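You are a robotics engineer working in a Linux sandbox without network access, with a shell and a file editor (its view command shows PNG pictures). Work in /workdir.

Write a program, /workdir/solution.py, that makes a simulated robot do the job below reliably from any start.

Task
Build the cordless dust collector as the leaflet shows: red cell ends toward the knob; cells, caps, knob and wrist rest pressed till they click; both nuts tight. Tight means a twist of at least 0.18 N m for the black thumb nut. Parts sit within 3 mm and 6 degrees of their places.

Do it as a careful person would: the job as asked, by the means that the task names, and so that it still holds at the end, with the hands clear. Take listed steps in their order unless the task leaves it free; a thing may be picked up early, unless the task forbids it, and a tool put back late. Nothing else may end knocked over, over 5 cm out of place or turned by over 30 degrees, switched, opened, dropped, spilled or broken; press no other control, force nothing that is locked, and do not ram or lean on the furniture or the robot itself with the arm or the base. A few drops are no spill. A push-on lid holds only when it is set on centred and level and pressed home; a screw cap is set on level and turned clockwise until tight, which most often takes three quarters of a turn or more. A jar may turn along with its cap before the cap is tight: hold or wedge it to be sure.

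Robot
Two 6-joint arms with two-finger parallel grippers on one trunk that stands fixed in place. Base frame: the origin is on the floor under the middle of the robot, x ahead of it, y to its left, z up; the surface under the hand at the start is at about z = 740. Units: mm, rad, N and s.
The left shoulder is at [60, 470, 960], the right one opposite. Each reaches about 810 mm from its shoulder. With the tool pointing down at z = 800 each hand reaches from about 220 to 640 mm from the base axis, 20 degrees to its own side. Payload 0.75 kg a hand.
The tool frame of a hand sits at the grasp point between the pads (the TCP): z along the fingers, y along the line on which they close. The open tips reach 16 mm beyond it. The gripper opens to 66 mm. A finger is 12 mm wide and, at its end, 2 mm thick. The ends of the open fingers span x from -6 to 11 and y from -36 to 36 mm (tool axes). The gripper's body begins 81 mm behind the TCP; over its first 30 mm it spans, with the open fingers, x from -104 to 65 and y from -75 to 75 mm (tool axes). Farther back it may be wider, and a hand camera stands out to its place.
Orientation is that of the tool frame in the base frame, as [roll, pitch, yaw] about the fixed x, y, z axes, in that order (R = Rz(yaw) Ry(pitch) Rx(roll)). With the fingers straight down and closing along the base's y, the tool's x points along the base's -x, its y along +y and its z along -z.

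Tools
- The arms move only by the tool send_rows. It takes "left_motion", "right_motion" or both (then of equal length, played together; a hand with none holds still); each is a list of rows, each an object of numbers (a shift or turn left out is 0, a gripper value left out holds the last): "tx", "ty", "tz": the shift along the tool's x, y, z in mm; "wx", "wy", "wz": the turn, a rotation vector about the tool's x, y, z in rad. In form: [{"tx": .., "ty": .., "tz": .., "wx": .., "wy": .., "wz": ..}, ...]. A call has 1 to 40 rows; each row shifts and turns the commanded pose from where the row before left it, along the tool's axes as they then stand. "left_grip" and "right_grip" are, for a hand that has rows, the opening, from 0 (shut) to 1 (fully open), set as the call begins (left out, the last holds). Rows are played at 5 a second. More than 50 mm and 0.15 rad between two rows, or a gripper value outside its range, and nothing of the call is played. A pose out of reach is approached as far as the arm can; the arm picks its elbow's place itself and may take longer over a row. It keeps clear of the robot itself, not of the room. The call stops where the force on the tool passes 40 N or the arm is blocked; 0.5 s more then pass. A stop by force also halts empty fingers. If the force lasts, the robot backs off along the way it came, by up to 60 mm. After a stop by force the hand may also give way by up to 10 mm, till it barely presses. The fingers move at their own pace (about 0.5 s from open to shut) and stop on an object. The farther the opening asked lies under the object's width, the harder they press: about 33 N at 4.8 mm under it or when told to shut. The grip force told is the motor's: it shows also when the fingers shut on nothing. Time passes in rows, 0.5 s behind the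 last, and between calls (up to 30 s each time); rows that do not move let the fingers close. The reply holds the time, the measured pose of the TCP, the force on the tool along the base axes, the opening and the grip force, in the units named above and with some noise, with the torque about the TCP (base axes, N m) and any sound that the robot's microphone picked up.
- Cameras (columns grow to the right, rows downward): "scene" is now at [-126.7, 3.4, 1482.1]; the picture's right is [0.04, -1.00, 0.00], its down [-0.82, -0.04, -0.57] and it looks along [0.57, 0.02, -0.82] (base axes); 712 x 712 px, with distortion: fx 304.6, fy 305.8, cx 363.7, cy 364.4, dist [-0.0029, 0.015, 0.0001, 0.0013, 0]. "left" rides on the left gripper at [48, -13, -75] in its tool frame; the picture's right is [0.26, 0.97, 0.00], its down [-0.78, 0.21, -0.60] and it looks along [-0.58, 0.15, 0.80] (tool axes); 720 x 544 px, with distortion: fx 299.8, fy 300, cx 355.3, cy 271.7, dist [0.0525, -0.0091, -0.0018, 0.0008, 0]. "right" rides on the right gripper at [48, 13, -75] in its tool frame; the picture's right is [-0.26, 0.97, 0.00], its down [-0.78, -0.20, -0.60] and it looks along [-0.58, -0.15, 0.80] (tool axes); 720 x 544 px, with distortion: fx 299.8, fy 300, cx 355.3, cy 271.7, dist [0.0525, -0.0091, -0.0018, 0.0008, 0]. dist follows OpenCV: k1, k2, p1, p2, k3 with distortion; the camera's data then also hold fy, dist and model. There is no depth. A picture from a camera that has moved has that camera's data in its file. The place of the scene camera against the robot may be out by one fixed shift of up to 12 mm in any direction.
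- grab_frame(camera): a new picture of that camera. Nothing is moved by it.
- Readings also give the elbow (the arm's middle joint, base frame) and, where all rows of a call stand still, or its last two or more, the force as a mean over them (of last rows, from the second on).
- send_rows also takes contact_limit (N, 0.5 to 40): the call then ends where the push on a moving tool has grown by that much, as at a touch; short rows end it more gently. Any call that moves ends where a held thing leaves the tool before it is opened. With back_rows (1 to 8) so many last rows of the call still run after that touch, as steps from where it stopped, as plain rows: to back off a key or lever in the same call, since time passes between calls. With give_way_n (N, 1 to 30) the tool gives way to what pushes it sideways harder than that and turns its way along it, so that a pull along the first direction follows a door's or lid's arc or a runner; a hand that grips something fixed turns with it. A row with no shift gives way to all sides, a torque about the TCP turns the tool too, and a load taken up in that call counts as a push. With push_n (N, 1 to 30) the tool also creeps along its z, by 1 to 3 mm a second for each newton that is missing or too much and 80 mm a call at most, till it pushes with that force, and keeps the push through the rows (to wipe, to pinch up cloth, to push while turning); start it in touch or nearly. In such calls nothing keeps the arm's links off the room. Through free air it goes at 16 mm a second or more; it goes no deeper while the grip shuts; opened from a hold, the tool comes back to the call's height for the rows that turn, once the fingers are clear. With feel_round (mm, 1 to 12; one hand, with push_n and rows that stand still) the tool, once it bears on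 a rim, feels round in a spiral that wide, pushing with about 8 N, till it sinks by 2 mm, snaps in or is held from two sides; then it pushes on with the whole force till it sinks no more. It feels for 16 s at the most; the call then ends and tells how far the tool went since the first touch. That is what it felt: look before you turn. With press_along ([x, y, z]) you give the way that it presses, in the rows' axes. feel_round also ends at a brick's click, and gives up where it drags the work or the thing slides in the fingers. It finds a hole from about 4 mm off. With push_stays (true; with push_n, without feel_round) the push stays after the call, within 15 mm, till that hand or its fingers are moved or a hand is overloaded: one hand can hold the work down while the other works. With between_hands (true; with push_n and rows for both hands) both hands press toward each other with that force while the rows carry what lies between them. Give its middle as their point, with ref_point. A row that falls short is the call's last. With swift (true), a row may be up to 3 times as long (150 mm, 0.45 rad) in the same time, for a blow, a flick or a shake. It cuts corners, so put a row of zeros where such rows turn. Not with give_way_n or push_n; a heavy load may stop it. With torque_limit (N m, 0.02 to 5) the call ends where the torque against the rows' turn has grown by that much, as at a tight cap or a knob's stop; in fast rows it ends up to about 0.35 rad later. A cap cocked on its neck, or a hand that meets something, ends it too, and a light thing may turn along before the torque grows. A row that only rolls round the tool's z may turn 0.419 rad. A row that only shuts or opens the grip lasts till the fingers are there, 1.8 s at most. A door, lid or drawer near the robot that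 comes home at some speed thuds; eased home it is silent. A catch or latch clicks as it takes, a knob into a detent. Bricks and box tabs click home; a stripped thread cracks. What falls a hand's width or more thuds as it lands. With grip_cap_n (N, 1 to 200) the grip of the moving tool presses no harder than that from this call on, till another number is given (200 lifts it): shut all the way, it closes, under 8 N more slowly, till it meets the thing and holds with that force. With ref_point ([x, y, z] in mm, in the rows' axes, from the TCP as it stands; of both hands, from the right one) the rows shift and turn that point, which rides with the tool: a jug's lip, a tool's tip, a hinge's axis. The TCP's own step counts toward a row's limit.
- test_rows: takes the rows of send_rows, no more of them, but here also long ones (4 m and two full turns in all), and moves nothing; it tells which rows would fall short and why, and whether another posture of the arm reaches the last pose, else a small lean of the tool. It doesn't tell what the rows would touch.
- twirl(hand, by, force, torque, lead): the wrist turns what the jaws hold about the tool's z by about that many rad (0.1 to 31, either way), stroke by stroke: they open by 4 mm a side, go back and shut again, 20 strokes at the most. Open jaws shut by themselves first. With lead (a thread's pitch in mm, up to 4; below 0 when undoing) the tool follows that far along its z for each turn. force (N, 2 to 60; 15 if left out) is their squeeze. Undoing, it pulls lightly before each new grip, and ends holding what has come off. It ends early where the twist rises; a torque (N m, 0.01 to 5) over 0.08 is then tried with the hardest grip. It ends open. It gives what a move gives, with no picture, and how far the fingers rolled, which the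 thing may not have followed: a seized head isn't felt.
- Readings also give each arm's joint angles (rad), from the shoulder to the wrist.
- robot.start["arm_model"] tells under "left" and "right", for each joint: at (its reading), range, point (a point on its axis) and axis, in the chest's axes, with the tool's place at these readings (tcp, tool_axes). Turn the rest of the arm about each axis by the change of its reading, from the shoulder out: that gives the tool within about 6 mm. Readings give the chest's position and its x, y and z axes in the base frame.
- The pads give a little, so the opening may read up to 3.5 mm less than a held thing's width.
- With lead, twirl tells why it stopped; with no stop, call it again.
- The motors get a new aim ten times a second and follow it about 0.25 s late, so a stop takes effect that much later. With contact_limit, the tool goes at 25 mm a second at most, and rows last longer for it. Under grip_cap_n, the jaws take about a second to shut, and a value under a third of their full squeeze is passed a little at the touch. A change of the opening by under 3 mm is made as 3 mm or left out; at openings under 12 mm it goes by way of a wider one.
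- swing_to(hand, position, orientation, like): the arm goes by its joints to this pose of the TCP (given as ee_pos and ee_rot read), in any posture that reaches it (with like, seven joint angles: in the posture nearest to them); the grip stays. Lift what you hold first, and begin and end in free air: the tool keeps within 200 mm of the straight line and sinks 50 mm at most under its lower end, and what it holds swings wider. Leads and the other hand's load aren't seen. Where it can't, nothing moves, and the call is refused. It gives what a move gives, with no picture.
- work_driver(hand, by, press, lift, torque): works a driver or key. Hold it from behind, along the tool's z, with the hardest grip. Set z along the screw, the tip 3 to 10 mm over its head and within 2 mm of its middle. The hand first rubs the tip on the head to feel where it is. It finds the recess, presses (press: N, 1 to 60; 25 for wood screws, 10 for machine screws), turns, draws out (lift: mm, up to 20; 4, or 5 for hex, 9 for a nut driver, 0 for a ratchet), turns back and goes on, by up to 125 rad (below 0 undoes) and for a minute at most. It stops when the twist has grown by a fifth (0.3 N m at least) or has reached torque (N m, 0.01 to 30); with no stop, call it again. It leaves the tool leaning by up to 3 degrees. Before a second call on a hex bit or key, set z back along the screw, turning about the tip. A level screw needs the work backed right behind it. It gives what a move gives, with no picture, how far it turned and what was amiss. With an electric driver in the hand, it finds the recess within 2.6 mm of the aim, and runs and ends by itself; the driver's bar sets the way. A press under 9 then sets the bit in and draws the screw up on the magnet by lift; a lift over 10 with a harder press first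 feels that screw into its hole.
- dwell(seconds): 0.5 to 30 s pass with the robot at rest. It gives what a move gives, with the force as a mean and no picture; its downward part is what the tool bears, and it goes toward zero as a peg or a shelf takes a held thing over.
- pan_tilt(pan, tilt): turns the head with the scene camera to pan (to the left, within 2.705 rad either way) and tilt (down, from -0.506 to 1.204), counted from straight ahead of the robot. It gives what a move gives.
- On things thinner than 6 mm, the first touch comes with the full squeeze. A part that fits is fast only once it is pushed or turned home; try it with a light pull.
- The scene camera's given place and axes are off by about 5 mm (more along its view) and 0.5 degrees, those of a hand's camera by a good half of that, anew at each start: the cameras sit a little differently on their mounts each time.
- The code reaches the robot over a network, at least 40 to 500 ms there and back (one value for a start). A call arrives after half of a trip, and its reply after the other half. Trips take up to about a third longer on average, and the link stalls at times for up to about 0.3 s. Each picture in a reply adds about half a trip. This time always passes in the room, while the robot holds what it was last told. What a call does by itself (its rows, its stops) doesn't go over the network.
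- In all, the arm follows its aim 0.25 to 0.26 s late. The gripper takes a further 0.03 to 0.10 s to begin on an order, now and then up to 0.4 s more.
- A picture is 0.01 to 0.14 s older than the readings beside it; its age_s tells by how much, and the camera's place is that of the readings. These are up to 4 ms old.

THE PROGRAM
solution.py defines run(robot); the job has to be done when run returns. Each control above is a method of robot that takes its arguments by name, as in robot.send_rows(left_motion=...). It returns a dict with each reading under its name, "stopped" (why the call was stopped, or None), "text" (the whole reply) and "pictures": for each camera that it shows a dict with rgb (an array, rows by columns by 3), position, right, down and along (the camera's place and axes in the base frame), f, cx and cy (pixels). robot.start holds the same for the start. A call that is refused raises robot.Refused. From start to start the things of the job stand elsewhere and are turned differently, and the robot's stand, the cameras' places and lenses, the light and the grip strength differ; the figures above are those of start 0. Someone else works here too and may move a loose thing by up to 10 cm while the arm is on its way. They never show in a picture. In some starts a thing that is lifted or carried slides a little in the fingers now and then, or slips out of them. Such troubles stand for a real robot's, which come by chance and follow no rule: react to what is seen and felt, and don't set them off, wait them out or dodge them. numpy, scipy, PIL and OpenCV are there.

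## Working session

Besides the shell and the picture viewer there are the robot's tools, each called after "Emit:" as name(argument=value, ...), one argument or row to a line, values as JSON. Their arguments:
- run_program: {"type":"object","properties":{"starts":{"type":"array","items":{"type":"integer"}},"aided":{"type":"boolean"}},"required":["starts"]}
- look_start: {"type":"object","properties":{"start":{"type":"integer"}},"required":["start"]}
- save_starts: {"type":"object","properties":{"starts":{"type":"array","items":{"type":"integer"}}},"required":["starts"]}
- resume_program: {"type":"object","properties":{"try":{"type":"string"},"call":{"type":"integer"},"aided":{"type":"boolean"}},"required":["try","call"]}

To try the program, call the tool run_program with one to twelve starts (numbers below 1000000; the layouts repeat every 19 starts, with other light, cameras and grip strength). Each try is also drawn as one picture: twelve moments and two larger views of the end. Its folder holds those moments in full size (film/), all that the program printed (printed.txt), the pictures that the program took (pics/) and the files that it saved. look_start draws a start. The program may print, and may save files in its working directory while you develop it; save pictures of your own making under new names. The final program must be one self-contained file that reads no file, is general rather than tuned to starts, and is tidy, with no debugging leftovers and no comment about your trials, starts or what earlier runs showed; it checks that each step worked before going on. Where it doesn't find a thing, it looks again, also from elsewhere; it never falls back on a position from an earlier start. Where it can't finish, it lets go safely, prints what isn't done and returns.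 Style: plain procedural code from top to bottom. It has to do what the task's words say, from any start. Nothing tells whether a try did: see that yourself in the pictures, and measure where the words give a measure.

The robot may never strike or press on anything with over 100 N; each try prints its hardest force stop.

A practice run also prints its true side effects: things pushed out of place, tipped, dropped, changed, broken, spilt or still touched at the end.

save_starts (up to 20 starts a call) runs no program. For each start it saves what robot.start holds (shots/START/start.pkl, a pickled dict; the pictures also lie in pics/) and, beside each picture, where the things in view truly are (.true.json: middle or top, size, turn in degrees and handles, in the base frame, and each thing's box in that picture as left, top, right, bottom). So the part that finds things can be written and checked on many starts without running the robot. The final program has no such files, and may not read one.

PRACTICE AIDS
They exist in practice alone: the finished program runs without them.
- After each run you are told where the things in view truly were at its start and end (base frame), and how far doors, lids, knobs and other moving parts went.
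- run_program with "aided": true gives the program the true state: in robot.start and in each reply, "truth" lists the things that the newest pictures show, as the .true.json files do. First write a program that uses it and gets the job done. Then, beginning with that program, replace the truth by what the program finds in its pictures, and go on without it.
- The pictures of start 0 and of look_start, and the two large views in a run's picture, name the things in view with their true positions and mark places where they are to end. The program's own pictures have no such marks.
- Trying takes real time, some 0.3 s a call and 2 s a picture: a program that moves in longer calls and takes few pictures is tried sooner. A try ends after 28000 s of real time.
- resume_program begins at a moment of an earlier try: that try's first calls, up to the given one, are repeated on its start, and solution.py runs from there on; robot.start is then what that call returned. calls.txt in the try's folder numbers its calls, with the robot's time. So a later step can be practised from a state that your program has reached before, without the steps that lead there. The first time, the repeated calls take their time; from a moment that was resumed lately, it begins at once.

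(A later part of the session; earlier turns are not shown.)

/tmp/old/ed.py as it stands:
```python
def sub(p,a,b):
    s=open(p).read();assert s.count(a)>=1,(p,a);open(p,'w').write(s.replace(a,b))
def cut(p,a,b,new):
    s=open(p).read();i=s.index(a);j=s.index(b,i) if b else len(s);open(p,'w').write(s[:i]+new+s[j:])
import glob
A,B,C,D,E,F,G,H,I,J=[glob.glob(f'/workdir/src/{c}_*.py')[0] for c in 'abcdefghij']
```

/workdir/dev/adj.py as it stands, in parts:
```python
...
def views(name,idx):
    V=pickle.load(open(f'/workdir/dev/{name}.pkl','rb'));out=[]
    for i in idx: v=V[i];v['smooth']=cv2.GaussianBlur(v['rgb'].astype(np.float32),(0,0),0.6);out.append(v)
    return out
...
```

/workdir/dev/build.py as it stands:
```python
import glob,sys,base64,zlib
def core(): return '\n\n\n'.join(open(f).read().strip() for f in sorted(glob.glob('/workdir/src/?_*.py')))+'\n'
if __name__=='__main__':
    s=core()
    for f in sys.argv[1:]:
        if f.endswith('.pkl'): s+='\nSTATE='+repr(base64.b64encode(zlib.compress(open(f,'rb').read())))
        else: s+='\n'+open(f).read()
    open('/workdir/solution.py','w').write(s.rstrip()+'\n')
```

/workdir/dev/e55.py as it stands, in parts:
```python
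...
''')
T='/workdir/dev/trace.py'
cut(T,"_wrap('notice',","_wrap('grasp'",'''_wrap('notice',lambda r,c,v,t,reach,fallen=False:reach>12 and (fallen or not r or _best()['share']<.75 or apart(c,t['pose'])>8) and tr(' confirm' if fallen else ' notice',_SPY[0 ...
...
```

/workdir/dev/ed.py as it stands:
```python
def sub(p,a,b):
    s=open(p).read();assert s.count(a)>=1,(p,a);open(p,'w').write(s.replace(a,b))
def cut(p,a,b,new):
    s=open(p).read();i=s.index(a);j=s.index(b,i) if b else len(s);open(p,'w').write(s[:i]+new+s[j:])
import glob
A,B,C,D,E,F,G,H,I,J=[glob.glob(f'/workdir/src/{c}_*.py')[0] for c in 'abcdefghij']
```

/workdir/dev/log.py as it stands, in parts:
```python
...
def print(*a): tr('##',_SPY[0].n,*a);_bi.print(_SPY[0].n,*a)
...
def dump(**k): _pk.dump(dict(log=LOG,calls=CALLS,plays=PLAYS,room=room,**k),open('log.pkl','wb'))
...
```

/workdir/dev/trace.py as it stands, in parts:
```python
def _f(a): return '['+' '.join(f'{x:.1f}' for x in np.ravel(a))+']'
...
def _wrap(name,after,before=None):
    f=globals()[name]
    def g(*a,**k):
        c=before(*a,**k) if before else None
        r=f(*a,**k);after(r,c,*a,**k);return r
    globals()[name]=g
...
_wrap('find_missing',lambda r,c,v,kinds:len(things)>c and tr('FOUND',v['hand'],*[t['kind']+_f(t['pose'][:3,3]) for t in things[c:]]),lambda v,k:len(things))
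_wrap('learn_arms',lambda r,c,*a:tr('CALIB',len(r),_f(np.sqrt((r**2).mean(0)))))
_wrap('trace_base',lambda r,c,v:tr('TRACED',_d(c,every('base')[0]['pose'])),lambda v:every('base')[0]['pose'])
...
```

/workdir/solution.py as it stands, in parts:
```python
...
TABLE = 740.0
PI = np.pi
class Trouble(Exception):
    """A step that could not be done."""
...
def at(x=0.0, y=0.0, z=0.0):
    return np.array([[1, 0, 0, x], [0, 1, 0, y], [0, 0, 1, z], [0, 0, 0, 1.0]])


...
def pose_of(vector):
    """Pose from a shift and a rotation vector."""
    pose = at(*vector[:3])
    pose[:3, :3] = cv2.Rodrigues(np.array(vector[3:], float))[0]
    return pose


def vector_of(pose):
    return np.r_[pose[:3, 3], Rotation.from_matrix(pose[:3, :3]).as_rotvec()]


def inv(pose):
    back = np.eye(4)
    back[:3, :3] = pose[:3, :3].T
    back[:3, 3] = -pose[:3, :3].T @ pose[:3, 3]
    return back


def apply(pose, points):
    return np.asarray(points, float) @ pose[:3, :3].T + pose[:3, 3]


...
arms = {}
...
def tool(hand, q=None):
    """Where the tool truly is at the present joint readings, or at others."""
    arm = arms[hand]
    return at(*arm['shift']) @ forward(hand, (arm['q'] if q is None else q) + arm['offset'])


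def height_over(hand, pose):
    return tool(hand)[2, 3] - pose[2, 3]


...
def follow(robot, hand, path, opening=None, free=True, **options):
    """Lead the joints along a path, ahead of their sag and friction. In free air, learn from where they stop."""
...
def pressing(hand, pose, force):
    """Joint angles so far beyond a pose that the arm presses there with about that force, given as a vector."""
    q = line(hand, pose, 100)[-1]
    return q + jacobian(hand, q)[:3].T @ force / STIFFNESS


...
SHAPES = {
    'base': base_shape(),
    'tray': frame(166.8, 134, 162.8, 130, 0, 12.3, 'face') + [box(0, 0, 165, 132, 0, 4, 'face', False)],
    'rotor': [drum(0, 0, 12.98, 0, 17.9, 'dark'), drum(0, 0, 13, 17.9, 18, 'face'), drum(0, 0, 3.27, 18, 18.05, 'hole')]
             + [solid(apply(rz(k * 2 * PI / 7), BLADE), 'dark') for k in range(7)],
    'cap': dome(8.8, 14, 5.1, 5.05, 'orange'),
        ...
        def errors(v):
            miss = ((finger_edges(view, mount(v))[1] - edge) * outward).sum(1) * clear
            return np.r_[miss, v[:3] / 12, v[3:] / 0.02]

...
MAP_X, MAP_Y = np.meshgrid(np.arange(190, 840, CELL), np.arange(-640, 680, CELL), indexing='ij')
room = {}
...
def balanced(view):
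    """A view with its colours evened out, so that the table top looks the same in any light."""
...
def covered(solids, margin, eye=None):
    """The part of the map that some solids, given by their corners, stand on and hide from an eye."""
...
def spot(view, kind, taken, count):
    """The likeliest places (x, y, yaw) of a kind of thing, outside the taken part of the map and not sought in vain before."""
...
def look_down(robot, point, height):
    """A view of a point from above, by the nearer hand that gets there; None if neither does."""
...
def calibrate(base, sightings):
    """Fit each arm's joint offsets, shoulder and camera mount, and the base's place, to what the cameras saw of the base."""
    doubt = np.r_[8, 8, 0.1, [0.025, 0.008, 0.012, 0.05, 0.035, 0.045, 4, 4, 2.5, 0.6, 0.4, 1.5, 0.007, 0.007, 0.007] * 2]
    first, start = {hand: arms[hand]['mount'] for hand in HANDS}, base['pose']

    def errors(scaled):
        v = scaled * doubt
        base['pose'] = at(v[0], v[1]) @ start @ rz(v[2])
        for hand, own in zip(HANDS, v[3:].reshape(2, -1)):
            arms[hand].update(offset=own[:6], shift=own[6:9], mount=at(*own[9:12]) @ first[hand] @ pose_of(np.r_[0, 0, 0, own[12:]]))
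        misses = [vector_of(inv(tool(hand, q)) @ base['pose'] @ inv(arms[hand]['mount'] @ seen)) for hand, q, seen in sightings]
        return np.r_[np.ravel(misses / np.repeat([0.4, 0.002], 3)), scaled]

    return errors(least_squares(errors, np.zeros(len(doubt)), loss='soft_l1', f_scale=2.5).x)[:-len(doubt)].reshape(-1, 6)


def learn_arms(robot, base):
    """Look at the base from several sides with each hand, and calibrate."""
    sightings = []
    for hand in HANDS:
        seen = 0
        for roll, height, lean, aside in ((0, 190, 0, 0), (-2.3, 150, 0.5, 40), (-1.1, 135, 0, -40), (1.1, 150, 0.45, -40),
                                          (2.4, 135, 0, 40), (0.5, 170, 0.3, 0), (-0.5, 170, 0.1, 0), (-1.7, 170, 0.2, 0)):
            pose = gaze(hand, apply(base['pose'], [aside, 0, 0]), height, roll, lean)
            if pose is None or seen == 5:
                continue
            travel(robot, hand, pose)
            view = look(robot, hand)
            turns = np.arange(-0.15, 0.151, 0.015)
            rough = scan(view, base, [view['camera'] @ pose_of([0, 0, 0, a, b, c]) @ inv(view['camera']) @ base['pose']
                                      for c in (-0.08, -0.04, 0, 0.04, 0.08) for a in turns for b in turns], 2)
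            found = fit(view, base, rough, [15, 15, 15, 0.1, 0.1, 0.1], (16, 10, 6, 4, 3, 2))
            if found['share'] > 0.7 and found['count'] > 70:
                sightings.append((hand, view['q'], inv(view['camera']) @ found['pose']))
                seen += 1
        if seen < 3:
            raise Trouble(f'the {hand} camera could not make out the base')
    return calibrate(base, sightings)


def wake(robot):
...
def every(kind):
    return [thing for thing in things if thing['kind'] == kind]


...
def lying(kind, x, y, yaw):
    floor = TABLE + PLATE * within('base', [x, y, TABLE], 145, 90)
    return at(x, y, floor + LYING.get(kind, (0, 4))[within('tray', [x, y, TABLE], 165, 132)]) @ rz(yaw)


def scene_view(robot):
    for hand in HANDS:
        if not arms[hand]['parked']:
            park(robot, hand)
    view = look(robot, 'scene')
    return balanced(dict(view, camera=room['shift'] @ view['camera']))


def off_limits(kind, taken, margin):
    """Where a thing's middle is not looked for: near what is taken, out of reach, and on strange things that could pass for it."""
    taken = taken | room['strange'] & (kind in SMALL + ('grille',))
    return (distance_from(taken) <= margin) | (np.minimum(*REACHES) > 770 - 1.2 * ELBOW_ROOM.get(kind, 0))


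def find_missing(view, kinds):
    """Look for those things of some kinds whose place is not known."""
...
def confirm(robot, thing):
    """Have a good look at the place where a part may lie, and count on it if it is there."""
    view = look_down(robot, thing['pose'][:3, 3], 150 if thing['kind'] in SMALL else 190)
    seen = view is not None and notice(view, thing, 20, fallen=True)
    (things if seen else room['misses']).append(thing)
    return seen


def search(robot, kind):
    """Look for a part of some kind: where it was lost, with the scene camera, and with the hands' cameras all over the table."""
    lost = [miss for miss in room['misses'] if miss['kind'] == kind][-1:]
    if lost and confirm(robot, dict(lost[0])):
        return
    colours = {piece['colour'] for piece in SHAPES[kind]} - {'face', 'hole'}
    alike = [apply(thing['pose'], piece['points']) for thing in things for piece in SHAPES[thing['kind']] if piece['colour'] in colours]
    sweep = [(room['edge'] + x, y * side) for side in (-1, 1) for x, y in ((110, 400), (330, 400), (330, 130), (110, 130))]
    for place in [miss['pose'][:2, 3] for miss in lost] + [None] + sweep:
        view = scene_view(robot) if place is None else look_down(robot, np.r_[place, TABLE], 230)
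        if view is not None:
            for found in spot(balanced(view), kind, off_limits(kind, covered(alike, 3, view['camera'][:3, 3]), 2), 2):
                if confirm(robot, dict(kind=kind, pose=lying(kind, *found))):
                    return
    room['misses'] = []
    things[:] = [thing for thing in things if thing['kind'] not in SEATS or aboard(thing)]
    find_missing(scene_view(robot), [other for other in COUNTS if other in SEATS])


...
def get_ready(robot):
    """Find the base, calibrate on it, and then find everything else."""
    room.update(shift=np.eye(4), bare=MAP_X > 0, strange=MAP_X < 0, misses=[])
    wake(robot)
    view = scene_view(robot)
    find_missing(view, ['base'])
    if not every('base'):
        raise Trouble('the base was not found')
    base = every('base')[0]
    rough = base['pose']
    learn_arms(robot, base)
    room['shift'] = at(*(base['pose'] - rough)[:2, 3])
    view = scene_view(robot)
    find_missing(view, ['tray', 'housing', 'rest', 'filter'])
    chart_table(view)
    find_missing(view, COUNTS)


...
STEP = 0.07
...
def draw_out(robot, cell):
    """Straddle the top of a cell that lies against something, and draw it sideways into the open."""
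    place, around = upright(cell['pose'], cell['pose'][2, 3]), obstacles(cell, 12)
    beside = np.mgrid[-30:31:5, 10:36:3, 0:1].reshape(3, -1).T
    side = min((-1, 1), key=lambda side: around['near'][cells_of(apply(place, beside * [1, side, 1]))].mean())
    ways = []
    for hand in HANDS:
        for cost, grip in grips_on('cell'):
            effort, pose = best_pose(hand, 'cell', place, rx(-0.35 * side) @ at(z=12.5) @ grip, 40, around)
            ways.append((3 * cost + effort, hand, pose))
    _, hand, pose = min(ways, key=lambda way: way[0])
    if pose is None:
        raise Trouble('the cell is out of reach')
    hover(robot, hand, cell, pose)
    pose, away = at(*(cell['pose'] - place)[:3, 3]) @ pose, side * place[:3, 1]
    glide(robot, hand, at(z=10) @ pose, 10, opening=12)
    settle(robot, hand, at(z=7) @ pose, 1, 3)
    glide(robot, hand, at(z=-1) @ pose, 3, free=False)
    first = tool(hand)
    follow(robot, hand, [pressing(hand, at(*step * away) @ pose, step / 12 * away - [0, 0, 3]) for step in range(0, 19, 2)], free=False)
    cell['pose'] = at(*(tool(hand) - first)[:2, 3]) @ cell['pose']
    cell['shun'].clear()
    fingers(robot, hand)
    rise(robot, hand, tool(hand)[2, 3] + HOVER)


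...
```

```bash
cd /workdir/dev; cat > e60.py <<'X'
from ed import *
# nut: turn it at the height at which it is held
sub(I,"""        first = tool(hand)
        poses = [at(z=-i * STEP / (2 * PI)) @ place @ hold for i, hold in enumerate(stroke)]
""","""        first, deeper = tool(hand), min(-height_over(hand, place @ stroke[0]), height + 2)
        poses = [at(z=-max(deeper, 0) - i * STEP / (2 * PI)) @ place @ hold for i, hold in enumerate(stroke)]
""")
sub(I,"""    follow(robot, hand, [pressing(hand, at(*step * away) @ pose, step / 12 * away - [0, 0, 3]) for step in range(0, 19, 2)], free=False)
""","""    path = [pressing(hand, at(*step * away) @ pose, step / 9 * away - [0, 0, 5]) for step in range(0, 19, 2)]
    follow(robot, hand, path, free=False)
""")
# calibration is checked
sub(F,'''    """Fit each arm's joint offsets, shoulder and camera mount, and the base's place, to what the cameras saw of the base."""
    doubt = np.r_[8, 8, 0.1, [0.025, 0.008, 0.012, 0.05, 0.035, 0.045, 4, 4, 2.5, 0.6, 0.4, 1.5, 0.007, 0.007, 0.007] * 2]
''','''    """Fit the base's place and each arm's joint offsets, shoulder and camera mount to what the cameras saw of the base.

    Returns how badly the sightings still agree, in units of their noise.
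    """
    of_arm = [0.025, 0.008, 0.012, 0.05, 0.035, 0.045] + [4, 4, 2.5] + [0.6, 0.4, 1.5, 0.007, 0.007, 0.007]
    doubt = np.array([8, 8, 0.1] + of_arm * 2)
''')
cut(F,"            arms[hand].update(offset=own[:6]","def learn_arms",'''            mount = at(*own[9:12]) @ first[hand] @ pose_of(np.r_[0, 0, 0, own[12:]])
            arms[hand].update(offset=own[:6], shift=own[6:9], mount=mount)
        misses = [vector_of(inv(tool(hand, q)) @ base['pose'] @ inv(arms[hand]['mount'] @ seen))
                  for hand, q, seen in sightings]
        return np.r_[np.ravel(misses / np.repeat([0.4, 0.002], 3)), scaled]

    best = least_squares(errors, np.zeros(len(doubt)), loss='soft_l1', f_scale=2.5).x
    return np.mean(abs(errors(best)[:-len(doubt)]))


''')
sub(F,"    return calibrate(base, sightings)\n","""    if calibrate(base, sightings) > 2:
        raise Trouble('the views of the base do not agree')
""")
# the base, too, is looked for from elsewhere
cut(G,"def search(","    room['misses'] = []",'''def views(robot, places=()):
    """Pictures of the table, one after another: of some places, from the scene camera, and from the hands all over it."""
    sweep = [(room['edge'] + x, y * side) for side in (-1, 1) for x, y in ((110, 400), (330, 400), (330, 130), (110, 130))]
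    for place in [*places, None, *sweep]:
        view = scene_view(robot) if place is None else look_down(robot, np.r_[place, TABLE], 230)
        if view is not None:
            yield balanced(view) if view['hand'] else view


def search(robot, kind):
    """Look for a part of some kind, first where it was lost and then all over the table."""
    lost = [miss for miss in room['misses'] if miss['kind'] == kind][-1:]
    if lost and confirm(robot, dict(lost[0])):
        return
    colours = {piece['colour'] for piece in SHAPES[kind]} - {'face', 'hole'}
    alike = [apply(thing['pose'], piece['points']) for thing in things for piece in SHAPES[thing['kind']]
             if piece['colour'] in colours]
    for view in views(robot, [miss['pose'][:2, 3] for miss in lost]):
        for found in spot(view, kind, off_limits(kind, covered(alike, 3, view['camera'][:3, 3]), 2), 2):
            if confirm(robot, dict(kind=kind, pose=lying(kind, *found))):
                return
''')
sub(G,"""strange=MAP_X < 0, misses=[])
    wake(robot)
    view = scene_view(robot)
    find_missing(view, ['base'])
    if not every('base'):
        raise""","""strange=MAP_X < 0, edge=MAP_X[0, 0], misses=[])
    wake(robot)
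    for view in views(robot):
        find_missing(view, ['base'])
        if every('base'):
            break
    else:
        raise""")
sub('/workdir/dev/trace.py',"_wrap('learn_arms',lambda r,c,*a:tr('CALIB',len(r),_f(np.sqrt((r**2).mean(0)))))","_wrap('calibrate',lambda r,c,b,s:tr('CALIB',len(s),round(r,2)))")
X
python3 e60.py; cd ..; python3 dev/build.py; python3 -m py_compile solution.py; for f in src/?_*.py; do awk -v f=$f 'length>120{print f":"NR": "$0}' $f; done | wc -l
```

```text
64
```

```bash
cd /workdir; cp -r src /tmp/src_pre; cat > dev/wrap.py <<'X'
import glob,ast,tokenize,io
W=120
def breaks(src):
    """for each line: candidate (col, depth, indent, priority)"""
    out={};stack=[];prev=None
    for t in tokenize.generate_tokens(io.StringIO(src).readline):
        if t.type in (tokenize.NL,tokenize.NEWLINE,tokenize.INDENT,tokenize.DEDENT,tokenize.COMMENT): continue
        if stack and prev is not None and prev.end[0]==t.start[0] and prev.end[1]<t.start[1]:
            p=None
            if t.string=='for': p=0
            elif prev.string==',': p=1
            elif t.string in('if','else') : p=1.2
            elif t.string in('and','or'): p=1.3
            elif t.string in('+','|'): p=2
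            if p is not None: out.setdefault(t.start[0],[]).append((t.start[1],len(stack),stack[-1],p))
        if t.string in '([{' and t.type==tokenize.OP: stack.append(t.end[1])
        if t.string in ')]}' and t.type==tokenize.OP: stack.pop()
        prev=t
    return out
for f in sorted(glob.glob('/workdir/src/?_*.py')):
    src=open(f).read();tree=ast.dump(ast.parse(src));skip=set()
    while True:
        L=src.split('\n');B=breaks(src)
        long=[i for i,l in enumerate(L) if len(l)>W and l not in skip]
        if not long: break
        i=long[0];l=L[i]
        c=[b for b in B.get(i+1,[]) if b[0]<=W+1 and b[2]+len(l)-b[0]<=W]
        if not c: skip.add(l);print('HAND',f[-13:],i+1,l);continue
        b=min(c,key=lambda b:(b[1],b[3],-b[0] if b[3] else b[0]))
        L[i:i+1]=[l[:b[0]].rstrip(),' '*b[2]+l[b[0]:]];src='\n'.join(L)
    assert ast.dump(ast.parse(src))==tree
    open(f,'w').write(src)
X
python3 dev/wrap.py; diff -r /tmp/src_pre src | grep '^>' | cut -c3-
```

```text
HAND c/d_vision.py 7 # Weights of red, green and blue that come out higher on a colour than on what lies around it, and the least that counts.
HAND src/e_find.py 1 # ---------------------------------------------------------------- finding things roughly, in a picture laid flat on the table
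HAND src/e_find.py 121     """The likeliest places (x, y, yaw) of a kind of thing, outside the taken part of the map and not sought in vain before."""
HAND rc/f_moves.py 42     """Joint readings between two postures, on which the tool turns about the upright, so that what it holds stays level."""
HAND rc/g_scene.py 77     """Where a thing's middle is not looked for: near what is taken, out of reach, and on strange things that could pass for it."""
HAND rc/g_scene.py 224     """Pictures of the table, one after another: of some places, from the scene camera, and from the hands all over it."""
HAND src/h_plan.py 79     """The cheapest pose of the tool that has this grip on a part at some place, and its cost. Some holds are shunned."""
HAND src/h_plan.py 119     """The move toward the hardest free seat of a kind: straight there, or to a stop. A part that lies on the base goes first."""
HAND src/h_plan.py 150                 stroke = [] if q is None else [hold] if before is None or np.max(abs(q - before)) > 0.5 else stroke + [hold]
HAND src/h_plan.py 173     """How hard the free seats of some kinds are to serve, straight or by a stop, with the base at each of these places."""
HAND src/h_plan.py 187             cost += (np.maximum(0, TRUNK_X + 80 - (middles + directions * level(seat)[0]).real) / 15) ** 2 if kind in CLICKING else 0
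HAND rc/i_hands.py 8 # The growth in twist that tells that a nut has come down, and the reading at which it is tight; the joints' own friction
HAND rc/i_hands.py 146     """Look at the base and, unless it is under load, at the held part; gives the tool's pose that puts the part on a seat."""
HAND rc/i_hands.py 166     """From just above a seat, feel within some reach for the way in; gives the tool's pose with the part seated, or None."""
    return follow(robot, hand, [pressing(hand, goal, [0, 0, -force * share]) for share in (1 / 3, 2 / 3, 1)],
                  free=False)
    return follow(robot, hand,
                  [pressing(hand, pad @ rz(turn * np.sin(3 * t)) @ inv(pad) @ goal, 2.5 * np.sin(t) * along - [0, 0, 5])
BLADE = [(x, y, z - t)
         for x, y, z in ((12, 3.76, 8.16), (12, -3.05, -0.6), (29.2, 9.79, 5.66), (29.5, -9.79, 2.74)) for t in (0, 1)]
CUSHION = [(120 - 6.8 * (1 - np.cos(t)), 27 - 6.8 * (1 - np.cos(t)), 46 - 7.8 * (1 - np.sin(t)))
           for t in np.linspace(0, PI / 2, 4)]
               + [piece for k in (-1, 1) for piece in (drum(112.5 * k, 0, 3.65, 72, 72.05, 'hole'),
                                                       box(0, 36.4 * k, 103, 2.5, 42, 45.5, 'mint'))],
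    'filter': frame(101.2, 37, 96.8, 33.7, 0.8, 11.1, 'blue')
          + [box(0, 0, 21.6, 2.85, 9, 24, 'blue'), box(0, 0, 100, 35, 1, 8, 'grey', False)],
    'grille': [box(0, 0, 122.3, 42.4, 0, 2.3, 'steel'), box(0, 0, 100, 4.7, 0, 2.5, 'steel'),
               box(0, 0, 19.3, 2.8, 2.3, 17.3, 'grey')]
TINT = {'dark': (-0.33, -0.34, -0.33, -255), 'hole': (-0.33, -0.34, -0.33, -255), 'white': (-1, 0, 1, -255),
        'red': (0.8, -0.8, 0, 0),
        'orange': (0.8, 0, -0.8, 0), 'green': (-0.9, 1.5, -0.6, 0), 'mint': (-1.3, 2.3, -1, 0),
        'pink': (1.6, -2.4, 0.8, 0),
    profile = cv2.remap(view['smooth'], spots.astype(np.float32), None, cv2.INTER_CUBIC,
                        borderMode=cv2.BORDER_REPLICATE)
            nudged = [points] + [points + 0.01 * e
                                 for e in np.eye(3)] + [points + 1e-4 * np.cross(e, points) for e in np.eye(3)]
    'base': (20, 2 * PI, 0.5,
             [('white', 0.8, 0, -10, 138, 14, 0), ('white', 0.4, 0, 0, 142, 87, 8), ('white', -0.7, 0, 0, 165, 110, 10)]
    'filter': (22, PI, 0.12,
               [('blue', 1, 0, 0, 103, 39, 7), ('blue', 0.2, 0, 0, 20, 6, 0), ('blue', -0.7, 0, 0, 120, 56, 10),
    'rotor': (6, 0, 0.4,
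              [('dark', 0.4, 0, 0, 14, 14, 0), ('dark', 0.6, 0, 0, 26, 26, 10), ('dark', -1, 0, 0, 46, 46, 8)]),
    'cell': (13, 2 * PI, 0.4,
             [('green', 1, -5, 0, 25, 6, 0), ('red', 0.6, 28, 0, 4, 6, 0), ('green', -1, 0, 0, 42, 22, 8)]),
        return np.clip((rgb[..., 0] - rgb[..., 2]) / (rgb.mean(2) + 10) / 0.1 - 1.8, 0, 1) + 0.5 * looks_like(view,
                                                                                                              'mint')
    return np.clip(grain / 0.03 - 0.3, 0, 1) * np.clip((1 - cv2.blur(light, (3, 3))) / 0.15, 0, 1) * looks_like(view,
                                                                                                                'plain')
            if miss['kind'] == kind and (yaw is None
                                         or abs(wrap((yaw - yaw_of(miss['pose'])) * 2 * PI / period)) < 0.25):
        follow(robot, hand, [raised(hand, pose, z)
                             for z in np.linspace(pose[2, 3], height, int((height - pose[2, 3]) / 25) + 2)[1:]],
    path = [raised(hand, tool(hand, q), safe_height(hand, tool(hand, q)))
            for q in level_way(hand, arm['q'], raised(hand, goal, height))]
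        for roll, height, lean, aside in ((0, 190, 0, 0), (-2.3, 150, 0.5, 40), (-1.1, 135, 0, -40),
                                          (1.1, 150, 0.45, -40),
                                          (2.4, 135, 0, 40), (0.5, 170, 0.3, 0), (-0.5, 170, 0.1, 0),
                                          (-1.7, 170, 0.2, 0)):
COUNTS = {'base': 1, 'tray': 2, 'housing': 1, 'rest': 1, 'filter': 1, 'grille': 1, 'rotor': 3, 'cell': 3, 'cap': 3,
          'knob': 1, 'nut': 2}
    SHAPES['base'] = SHAPES['base'] + [solid(apply(seat, piece['points']), piece['colour'],
                                             piece['traced'] and piece['colour'] != 'dark')
            taken = covered([corners_of(thing) for thing in things if thing['kind'] != 'tray'], 3,
                            view['camera'][:3, 3])
        for tilt in [np.eye(4)] + [rx(angle) for angle in (-0.4, -0.2, 0.2,
                                                           0.4)] + [ry(angle) for angle in (-0.3, -0.12, 0.12, 0.3)]:
    rough = scan(view, thing, [at(x, y) @ turned
                               for turned in [prior @ rz(turn) for turn in turns] for x in steps for y in steps], 1.5)
        others = [match(view, thing, pose, reach, doubt)
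                  for pose in [thing['pose']] + (restings(thing) if fallen else [])]
    found = max([fit(view, base, rough, [5, 5, 0.1, 0.001, 0.001, 0.05], (4, 3, 2)) for rough in roughs],
                key=lambda result: result['count'])
    sweep = [(room['edge'] + x, y * side)
             for side in (-1, 1) for x, y in ((110, 400), (330, 400), (330, 130), (110, 130))]
GRIPS = {'base': (26, 0, 23, 0, 0), 'rotor': (26, 9.5, 8.5, 0, 25), 'cap': (17.6, 2.5, 11.5, 0, 6.3),
         'cell': (17.7, -6, 15, 0, 8),
BODY_CORNERS = [(x, y * side, z)
                for x, y, z in ((65, 36, -70), (35, 75, -78), (-30, 75, -78), (-104, 36, -81)) for side in (-1, 1)]
    return dict(points=underside(opening or span(thing['kind'])), near=cv2.dilate(heights, disc(2)),
                wide=cv2.dilate(heights, disc(8)))
        cost = strain(hand, pose, lift) + 8 * sum(abs(hold[:3, 1] @ other[:3, 1]) > 0.85
                                                  and apart(hold @ PAD, other @ PAD) < 8 for other in shun)
            near, wide = [np.sqrt(np.sum(around[margin][cells_of(points)] > points[:, 2]))
                          for margin in ('near', 'wide')]
                            best = dict(cost=cost + put + take, taking=take, thing=thing, hand=hand, grip=grip, up=up,
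                                        down=down)
    return [stop for stop in STOPS.get(thing['kind'], ())
            if all(apart(base @ stop, other['pose']) > 62 for other in every(thing['kind']))]
    meant = [seat
             for seat in free_seats(kind) for thing in started if 'seat' in thing and apart(seat, thing['seat']) < 10]
        ways = [dict(way_to_move(thing, thing['pose'], base @ seat, around, mouth), seat=seat, stop=None)
                for thing, around in parts]
                first = way_to_move(thing, thing['pose'], base @ stop, around,
                                    10) if least > extra else dict(cost=np.inf)
        takes = np.array([[np.median([reach_cost(hand, kind, *level(thing['pose'])) for thing in every(kind)] or 0)]
                          for hand in HANDS])
    taken = covered([corners_of(thing) for thing in things if thing is not base],
                    0) | room['strange'] & (MAP_X > room['edge'] + 200)
    rim = np.r_[np.add.outer(np.linspace(-145, 145, 20), [-90j, 90j]).ravel(),
                np.add.outer(np.linspace(-90j, 90j, 13), [-145, 145]).ravel()]
    effort = np.min([np.maximum(*[reach_cost(hand, 'base', spots, 1) for spots in (held, held + shift)])
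                     for hand in HANDS], 0)
    clutter = np.array([max(np.percentile(sample(sharp, pixels(view, apply(place @ at(along),
                                                                           beside * [1, side, 1]))[None]), 85)
    return [at(along) @ inv(PAD)
            for along, much in zip(ALONG['cell'], clutter) if much > max(0.04, clutter.min() + 0.018)]
    arm.update(holding=thing, origin=thing['pose'], gripped=tool(hand),
               hold=at(y=-aside) @ inv(tool(hand)) @ thing['pose'])
        if arm['clicked'] or height_over(hand, goal) > mouth - 2.5 or apart(tool(hand),
                                                                            goal) > (10 if kind in SMALL else 16):
        if len(twists) > 1 and np.mean(twists[-2:]) > FULL_TWIST or norm((tool(hand) - poses[len(twists) - 1])[:2,
                                                                                                               3]) > 8:
            thing['pose'] = arm['origin'] if apart(last, arm['origin']) < 15 else lying(thing['kind'], *last[:2, 3],
                                                                                        yaw_of(last))
```

```bash
cd /workdir; ls; wc -l src/*.py; awk 'length>120 {print FILENAME": "FNR": "length}' src/*.py
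```

```text
__pycache__
dev
pics
runs
shots
solution.py
src
src_v35
src_v38
src_v40
start0
v.png
v1.png
v2.png
v3.png
   80 src/a_geometry.py
  199 src/b_arm.py
  108 src/c_shapes.py
  245 src/d_vision.py
  143 src/e_find.py
  180 src/f_moves.py
  274 src/g_scene.py
  222 src/h_plan.py
  367 src/i_hands.py
  105 src/j_job.py
 1923 total
src/d_vision.py: 7: 121
src/e_find.py: 1: 126
src/e_find.py: 121: 127
src/f_moves.py: 42: 124
src/g_scene.py: 77: 131
src/g_scene.py: 224: 122
src/h_plan.py: 79: 121
src/h_plan.py: 119: 129
src/h_plan.py: 150: 124
src/h_plan.py: 173: 123
src/h_plan.py: 187: 133
src/i_hands.py: 8: 121
src/i_hands.py: 146: 126
src/i_hands.py: 166: 125
```

```bash
cd /workdir; cat src/a_*.py src/b_*.py src/c_*.py
```

```text
"""Build the cordless dust collector with two soft arms and their cameras.

The scene camera finds the parts roughly. Shape models fitted to the hand cameras' pictures place them exactly, on the
table and in the fingers, and pictures of the base calibrate the arms. Poses are 4 x 4 matrices in mm and rad.
"""
import cv2
import numpy as np
from scipy.optimize import least_squares
from scipy.spatial import ConvexHull
from scipy.spatial.transform import Rotation

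HANDS = ('left', 'right')
TABLE = 740.0
PI = np.pi


class Trouble(Exception):
    """A step that could not be done."""


# ---------------------------------------------------------------- poses

def at(x=0.0, y=0.0, z=0.0):
    return np.array([[1, 0, 0, x], [0, 1, 0, y], [0, 0, 1, z], [0, 0, 0, 1.0]])


def rx(angle):
    c, s = np.cos(angle), np.sin(angle)
    return np.array([[1, 0, 0, 0], [0, c, -s, 0], [0, s, c, 0], [0, 0, 0, 1.0]])


def ry(angle):
    c, s = np.cos(angle), np.sin(angle)
    return np.array([[c, 0, s, 0], [0, 1, 0, 0], [-s, 0, c, 0], [0, 0, 0, 1.0]])


def rz(angle):
    c, s = np.cos(angle), np.sin(angle)
    return np.array([[c, -s, 0, 0], [s, c, 0, 0], [0, 0, 1, 0], [0, 0, 0, 1.0]])


def pose_of(vector):
    """Pose from a shift and a rotation vector."""
    pose = at(*vector[:3])
    pose[:3, :3] = cv2.Rodrigues(np.array(vector[3:], float))[0]
    return pose


def vector_of(pose):
    return np.r_[pose[:3, 3], Rotation.from_matrix(pose[:3, :3]).as_rotvec()]


def inv(pose):
    back = np.eye(4)
    back[:3, :3] = pose[:3, :3].T
    back[:3, 3] = -pose[:3, :3].T @ pose[:3, 3]
    return back


def apply(pose, points):
    return np.asarray(points, float) @ pose[:3, :3].T + pose[:3, 3]


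def yaw_of(pose):
    return np.arctan2(pose[1, 0], pose[0, 0])


def wrap(angle):
    return (angle + PI) % (2 * PI) - PI


def norm(vectors):
    return np.linalg.norm(vectors, axis=-1)


def apart(a, b):
    """Level distance between two poses."""
    return norm(a[:2, 3] - b[:2, 3])


# ---------------------------------------------------------------- arms

SHOULDER = {'left': np.array([60, 470, 960.0]), 'right': np.array([60, -470, 960.0])}
SIDE = {'left': -1, 'right': 1}
UPPER_ARM, FOREARM, WRIST = (59.55, 0, 300.0), 300.0, 199.8
LOWEST = np.array([-2.9, -1.7, 0.30, -2.0, 0.22, -2.97])
HIGHEST = np.array([2.9, 1.18, 2.9, 2.0, 2.12, 2.97])
STIFFNESS = np.array([43, 265, 227, 10, 37, 10.4])
FULL_OPENING = 66.0

arms = {}


def joint_frames(hand, q):
    s = SIDE[hand]
    frames = [at(*SHOULDER[hand])]
    for link in (rz(s * q[0]), ry(q[1]) @ at(*UPPER_ARM), ry(q[2]) @ at(z=FOREARM), rz(s * q[3]), ry(q[4]),
                 rz(s * q[5]) @ at(z=WRIST)):
        frames.append(frames[-1] @ link)
    return frames


def forward(hand, q):
    return joint_frames(hand, q)[-1]


def joints_for(hand, pose):
    """Joint angles with the elbow up and the wrist bent down, or None out of reach."""
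    x, y, z = pose[:3, 3] - WRIST * pose[:3, 2] - SHOULDER[hand]
    upper, crank = np.hypot(UPPER_ARM[0], UPPER_ARM[2]), np.arctan2(UPPER_ARM[0], UPPER_ARM[2])
    cosine = (x * x + y * y + z * z - upper ** 2 - FOREARM ** 2) / (2 * upper * FOREARM)
    if abs(cosine) > 1:
        return None
    waist, bend = np.arctan2(y, x), np.arccos(cosine)
    lift = np.arctan2(np.hypot(x, y), z) - np.arctan2(FOREARM * np.sin(bend), upper + FOREARM * cosine)
    m = (rz(waist) @ ry(lift + bend)).T[:3, :3] @ pose[:3, :3]
    s = SIDE[hand]
    return np.array([s * waist, lift - crank, bend + crank, s * np.arctan2(m[1, 2], m[0, 2]),
                     np.arccos(np.clip(m[2, 2], -1, 1)), s * np.arctan2(m[2, 1], -m[2, 0])])


def jacobian(hand, q):
    """Motion of the TCP (m, rad) per joint."""
    frames, s = joint_frames(hand, q), SIDE[hand]
    axes = np.array([s * f[:3, 2] if j in (0, 3, 5) else f[:3, 1] for j, f in enumerate(frames[:6])])
    levers = (frames[6][:3, 3] - np.array([f[:3, 3] for f in frames[:6]])) / 1000
    return np.c_[np.cross(axes, levers), axes].T


def tool(hand, q=None):
    """Where the tool truly is at the present joint readings, or at others."""
    arm = arms[hand]
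    return at(*arm['shift']) @ forward(hand, (arm['q'] if q is None else q) + arm['offset'])


def height_over(hand, pose):
    return tool(hand)[2, 3] - pose[2, 3]


def readings_for(hand, pose, limited=True):
    """What the joints read when the tool truly has this pose, or None if the arm cannot take it."""
    q = joints_for(hand, at(*-arms[hand]['shift']) @ pose)
    if q is None:
        return None
    q = q - arms[hand]['offset']
    return q if not limited or np.all((q > LOWEST) & (q < HIGHEST)) else None


def note(reply):
    for hand, arm in arms.items():
        pose = at(*reply[hand + '_ee_pos'])
        pose[:3, :3] = Rotation.from_euler('xyz', reply[hand + '_ee_rot']).as_matrix()
        q = joints_for(hand, pose)
        arm['q'] = np.delete(reply[hand + '_joint angles'], 2) if q is None else q
        arm['opening'] = reply[hand + '_opening']
        arm['force'] = np.array(reply[hand + '_wrist_force'])
    return reply


def sag(q):
    return np.array([0, 6.0 + 20 * np.sin(q[1] + 0.2), 11, 0, 1, 0]) / 1000


def friction(q):
    """How far each joint's aim has to lead before the joint moves."""
    return np.array([3.0, 7.4 + 8.5 * np.sin(q[1] + 0.2), 7.5, 4.0, 3.8, 6.5]) / 1000


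def at_rest(hand, force=(0, 0, 0)):
    """The commanded pose that keeps an arm where it is, pressing with some force."""
    q = arms[hand]['q']
    return forward(hand, q - sag(q) + arms[hand]['trim'] + jacobian(hand, q)[:3].T @ force / STIFFNESS)


def swing(robot, hand, q):
    """Go through free air by the joints; afterwards the commanded pose is known exactly."""
    arm = arms[hand]
    aim = forward(hand, q - sag(q))
    try:
        note(robot.swing_to(hand=hand, position=aim[:3, 3].tolist(), like=np.insert(q, 2, 0).tolist(),
                            orientation=Rotation.from_matrix(aim[:3, :3]).as_euler('xyz').tolist()))
        arm.update(aim=aim, trim=np.zeros(6), synced=True)
    except robot.Refused:
        arm['aim'] = at_rest(hand)


def play(robot, hand, aims, opening=None, **options):
    """Send commanded poses as rows; returns the last reply."""
    arm = arms[hand]
    rows, last = [], arm['aim']
    for aim in aims:
        step = vector_of(inv(last) @ aim)
        count = int(max(norm(step[:3]) / 48, norm(step[3:]) / 0.145)) + 1
        start = last
        for i in range(1, count + 1):
            pose = start @ pose_of(step * i / count)
            rows.append(dict(zip(('tx', 'ty', 'tz', 'wx', 'wy', 'wz'), vector_of(inv(last) @ pose).tolist())))
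            last = pose
    if opening is not None:
        options[hand + '_grip'] = float(np.clip(opening / FULL_OPENING, 0, 1))
    for i in range(0, len(rows), 40):
        reply = note(robot.send_rows(**{hand + '_motion': rows[i:i + 40]}, **options))
        arm['clicked'] |= 'heard: snap' in reply['text']
        arm['aim'] = last
        if reply['stopped'] or 'push_n' in options:
            arm.update(aim=at_rest(hand), synced=False)
            break
        if 'out of reach' in reply['text']:
            arm.update(aim=at_rest(hand, -arm['force'] * [0, 0, 1]), synced=False)
            break
    if arm['holding'] is not None and 'left the tool' in str(reply['stopped']):
        raise Trouble(f'the {arm["holding"]["kind"]} slipped out')
    return reply


def follow(robot, hand, path, opening=None, free=True, **options):
    """Lead the joints along a path, ahead of their sag and friction. In free air, learn from where they stop."""
    arm = arms[hand]
    start, aims = arm['q'], []
    for before, q in zip([start] + path, path):
        way = np.clip((q - before) / 0.001, -1, 1)
        aims.append(forward(hand, q - sag(q) + friction(q) * way + arm['trim']))
    reply = play(robot, hand, aims, opening, **options)
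    if free and not reply['stopped']:
        short = path[-1] - arm['q']
        moved = abs(arm['q'] - start) > 0.0008
        driven = abs(way) > 0.99
        trim = arm['trim'] + np.where(moved, 0.6 * short, 0.0015 * way) * driven
        arm['trim'] = trim / max(1, abs(trim).max() / 0.03)
    return reply


def line(hand, goal, step):
    """Joint readings along the straight way to a pose."""
    start = tool(hand)
    change = vector_of(inv(start) @ goal)
    count = int(max(norm(change[:3]) / step, norm(change[3:]) / 0.1)) + 1
    path = [readings_for(hand, start @ pose_of(change * i / count), False) for i in range(1, count + 1)]
    if any(q is None for q in path):
        raise Trouble('a pose is out of reach')
    return list(np.unwrap([arms[hand]['q']] + path, axis=0)[1:])


def glide(robot, hand, goal, step=25.0, **options):
    return follow(robot, hand, line(hand, goal, step), **options)


def settle(robot, hand, goal, within, tries=5):
    """Correct until the TCP is that near its goal sideways; height counts less."""
    for _ in range(tries):
        if norm((goal[:3, 3] - tool(hand)[:3, 3]) * [1, 1, 0.35]) < within:
            break
        glide(robot, hand, goal)


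def pressing(hand, pose, force):
    """Joint angles so far beyond a pose that the arm presses there with about that force, given as a vector."""
    q = line(hand, pose, 100)[-1]
    return q + jacobian(hand, q)[:3].T @ force / STIFFNESS


def push(robot, hand, goal, force):
    return follow(robot, hand, [pressing(hand, goal, [0, 0, -force * share]) for share in (1 / 3, 2 / 3, 1)],
                  free=False)


def sway(robot, hand, goal, turn):
    """Press down, turn to and fro and rock lengthwise, so that the free end of a part passes over what takes it."""
    pad, along = at(*(goal @ PAD)[:3, 3]), goal[:3, 0] * [1, 1, 0]
    return follow(robot, hand,
                  [pressing(hand, pad @ rz(turn * np.sin(3 * t)) @ inv(pad) @ goal, 2.5 * np.sin(t) * along - [0, 0, 5])
                                for t in np.linspace(0, 2 * PI, 39)], free=False)


def fingers(robot, hand, opening=None, **options):
    """Let the arm come to rest where it is, and move the fingers."""
    return play(robot, hand, [at_rest(hand)] * 3, opening, **options)


# ---------------------------------------------------------------- shapes, as sets of convex solids

def solid(points, colour, traced=True):
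    """A convex solid; its outline is looked for in pictures if it is traced."""
    points = np.array(points, float)
    hull = ConvexHull(points)
    planes = hull.equations
    face, corner = np.nonzero(hull.neighbors > np.arange(len(planes))[:, None])
    sides = np.stack([planes[face], planes[hull.neighbors[face, corner]]], 1)
    ends = points[np.c_[hull.simplices[face, (corner + 1) % 3], hull.simplices[face, (corner + 2) % 3]]]
    bent = (sides[:, 0, :3] * sides[:, 1, :3]).sum(1) < 0.9999
    centre = (points.min(0) + points.max(0)) / 2
    return dict(planes=np.unique(planes.round(5), axis=0), ends=ends[bent], sides=sides[bent], colour=colour,
                traced=traced, points=points[hull.vertices], centre=centre, radius=norm(points - centre).max())


def block(x, y, levels, colour, traced=True):
    """A solid round (x, y) with rectangular sections, given as (half length, half width, height)."""
    return solid([(x + a * i, y + b * j, z) for a, b, z in levels for i in (-1, 1) for j in (-1, 1)], colour, traced)


def box(x, y, half_x, half_y, low, high, colour, traced=True):
    return block(x, y, [(half_x, half_y, low), (half_x, half_y, high)], colour, traced)


def rings(x, y, levels, count=32):
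    return [(x + r * np.cos(a), y + r * np.sin(a), z) for r, z in levels for a in np.arange(count) * 2 * PI / count]


def drum(x, y, radius, low, high, colour, traced=True):
    return solid(rings(x, y, [(radius, low), (radius, high)], 48 if radius > 20 else 32), colour, traced)


MOTOR_ROW, CELL_ROW, MIDDLE = 40.0, -54.0, -18.0
SHAFTS = [(MIDDLE + 68 * k, MOTOR_ROW) for k in (-1, 0, 1)]
STUDS = [(MIDDLE + 112.5 * k, MOTOR_ROW) for k in (-1, 1)]
BAYS = [(MIDDLE + 74 * k, CELL_ROW) for k in (-1, 0, 1)]
SPINDLE = (126.0, CELL_ROW)
PLATE = 20.0
SLOT_PITCH = 6.98


def base_shape():
    """The origin is the middle of the plate's top, x points to the knob and y to the motors."""
    shape = [block(0, 0, [(145, 90, -3.4), (144, 89, -1), (141.6, 86.6, 0)], 'white'),
             box(0, 0, 145, 90, -PLATE, -3.4, 'white', False), drum(*SPINDLE, 3, 0, 10, 'steel', False)]
    for x, y in SHAFTS:
        shape += [drum(x, y, 30.7, 0, 0.2, 'dark'), drum(x, y, 15.1, 0, 0.9, 'steel'),
                  drum(x, y, 13, 0, 11.5, 'grey', False), drum(x, y, 3, 0, 36, 'grey', False)]
    for x, y in BAYS:
        shape += [box(x + 12, -73, 3.85, 1.05, 0, 0.1, 'red'), box(x + 12, -73, 1.05, 3.85, 0, 0.1, 'red')]
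        for clip in (x - 24, x + 24):
            shape += [box(clip, y, 2.85, 12.23, 0, 3.5, 'dark')]
            shape += [box(clip, y + side, 2.85, 1.31, 0, 12.85, 'dark') for side in (-10.92, 10.92)]
    for k in (-1, 1):
        shape += [box(MIDDLE + 37 * k, CELL_ROW, 2.25, 7.65, 0, 17.6, 'dark'),
                  box(MIDDLE + 114.4 * k, CELL_ROW, 3.9, 24.13, 0, 15.8, 'dark')]
    return shape + [drum(x, y, 2.9, 0, 86.5, 'steel') for x, y in STUDS]


def dome(radius, height, across, up, colour):
    levels = [(radius - across * (1 - np.cos(t)), height - up * (1 - np.sin(t))) for t in np.linspace(0, PI / 2, 6)]
    return [solid(rings(0, 0, [(radius, 0)] + levels, 24), colour)]


def frame(outer_x, outer_y, inner_x, inner_y, low, high, colour):
    return [piece for k in (-0.5, 0.5) for piece in
            (box(0, k * (outer_y + inner_y), outer_x, (outer_y - inner_y) / 2, low, high, colour),
             box(k * (outer_x + inner_x), 0, (outer_x - inner_x) / 2, outer_y, low, high, colour))]


BLADE = [(x, y, z - t)
         for x, y, z in ((12, 3.76, 8.16), (12, -3.05, -0.6), (29.2, 9.79, 5.66), (29.5, -9.79, 2.74)) for t in (0, 1)]
CUSHION = [(120 - 6.8 * (1 - np.cos(t)), 27 - 6.8 * (1 - np.cos(t)), 46 - 7.8 * (1 - np.sin(t)))
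           for t in np.linspace(0, PI / 2, 4)]

# A part's origin is the middle of its foot; that of a cell lies on its axis, with x toward the red end.
SHAPES = {
    'base': base_shape(),
    'tray': frame(166.8, 134, 162.8, 130, 0, 12.3, 'face') + [box(0, 0, 165, 132, 0, 4, 'face', False)],
    'rotor': [drum(0, 0, 12.98, 0, 17.9, 'dark'), drum(0, 0, 13, 17.9, 18, 'face'), drum(0, 0, 3.27, 18, 18.05, 'hole')]
             + [solid(apply(rz(k * 2 * PI / 7), BLADE), 'dark') for k in range(7)],
    'cap': dome(8.8, 14, 5.1, 5.05, 'orange'),
    'cell': [solid(apply(ry(PI / 2), rings(0, 0, [(8.2, -32.5), (8.83, -31.8), (8.83, 19.6)])), 'green'),
             solid(apply(ry(PI / 2), rings(0, 0, [(8.83, 19.6), (8.83, 30.1), (8.2, 30.8)])), 'red')],
    'knob': dome(11.9, 19.7, 6.4, 7.0, 'mint'),
    'rest': [box(0, 0, 121.5, 28, 0.5, 34.9, 'grey'), block(0, 0, [(120, 27, 34.9)] + CUSHION, 'pink')],
    'housing': frame(122, 42.3, 103, 38.5, 0.5, 71.9, 'mint') + frame(122, 42.3, 103, 38.5, 71.9, 72, 'face')
               + [piece for k in (-1, 1) for piece in (drum(112.5 * k, 0, 3.65, 72, 72.05, 'hole'),
                                                       box(0, 36.4 * k, 103, 2.5, 42, 45.5, 'mint'))],
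    'filter': frame(101.2, 37, 96.8, 33.7, 0.8, 11.1, 'blue')
          + [box(0, 0, 21.6, 2.85, 9, 24, 'blue'), box(0, 0, 100, 35, 1, 8, 'grey', False)],
    'grille': [box(0, 0, 122.3, 42.4, 0, 2.3, 'steel'), box(0, 0, 100, 4.7, 0, 2.5, 'steel'),
               box(0, 0, 19.3, 2.8, 2.3, 17.3, 'grey')]
              + [box(SLOT_PITCH * k, 0, 1.45, 35.3, 2.3, 2.35, 'dark', k % 4 == 2) for k in range(-14, 15)]
              + [drum(112.5 * k, 0, 3.65, 2.3, 2.35, 'face') for k in (-1, 1)],
    'nut': [drum(0, 0, 12.9, 1.9, 14, 'dark'), drum(0, 0, 3.25, 14, 14.05, 'hole')]}

# A finger in the tool's axes, y counted from its pad.
FINGER_TIP = [(-1.94, 0, 17.29), (7.76, 0, 17.29), (7.76, 2.48, 17.29), (-1.94, 2.48, 17.29)]
FINGER = FINGER_TIP + [(-26.14, 6.67, -50), (17.94, 23.03, -32), (17, 5, -32), (-18, 23, -32)]
FINGER_ROOT = [(x, y, z) for x, z in ((-27, -50), (21, -32), (31, -50), (24, -68), (-27, -68)) for y in (8, 25)]


def finger_points(points, opening, side):
    return (np.array(points, float) + [0, opening / 2, 0]) * [1, side, 1]
```

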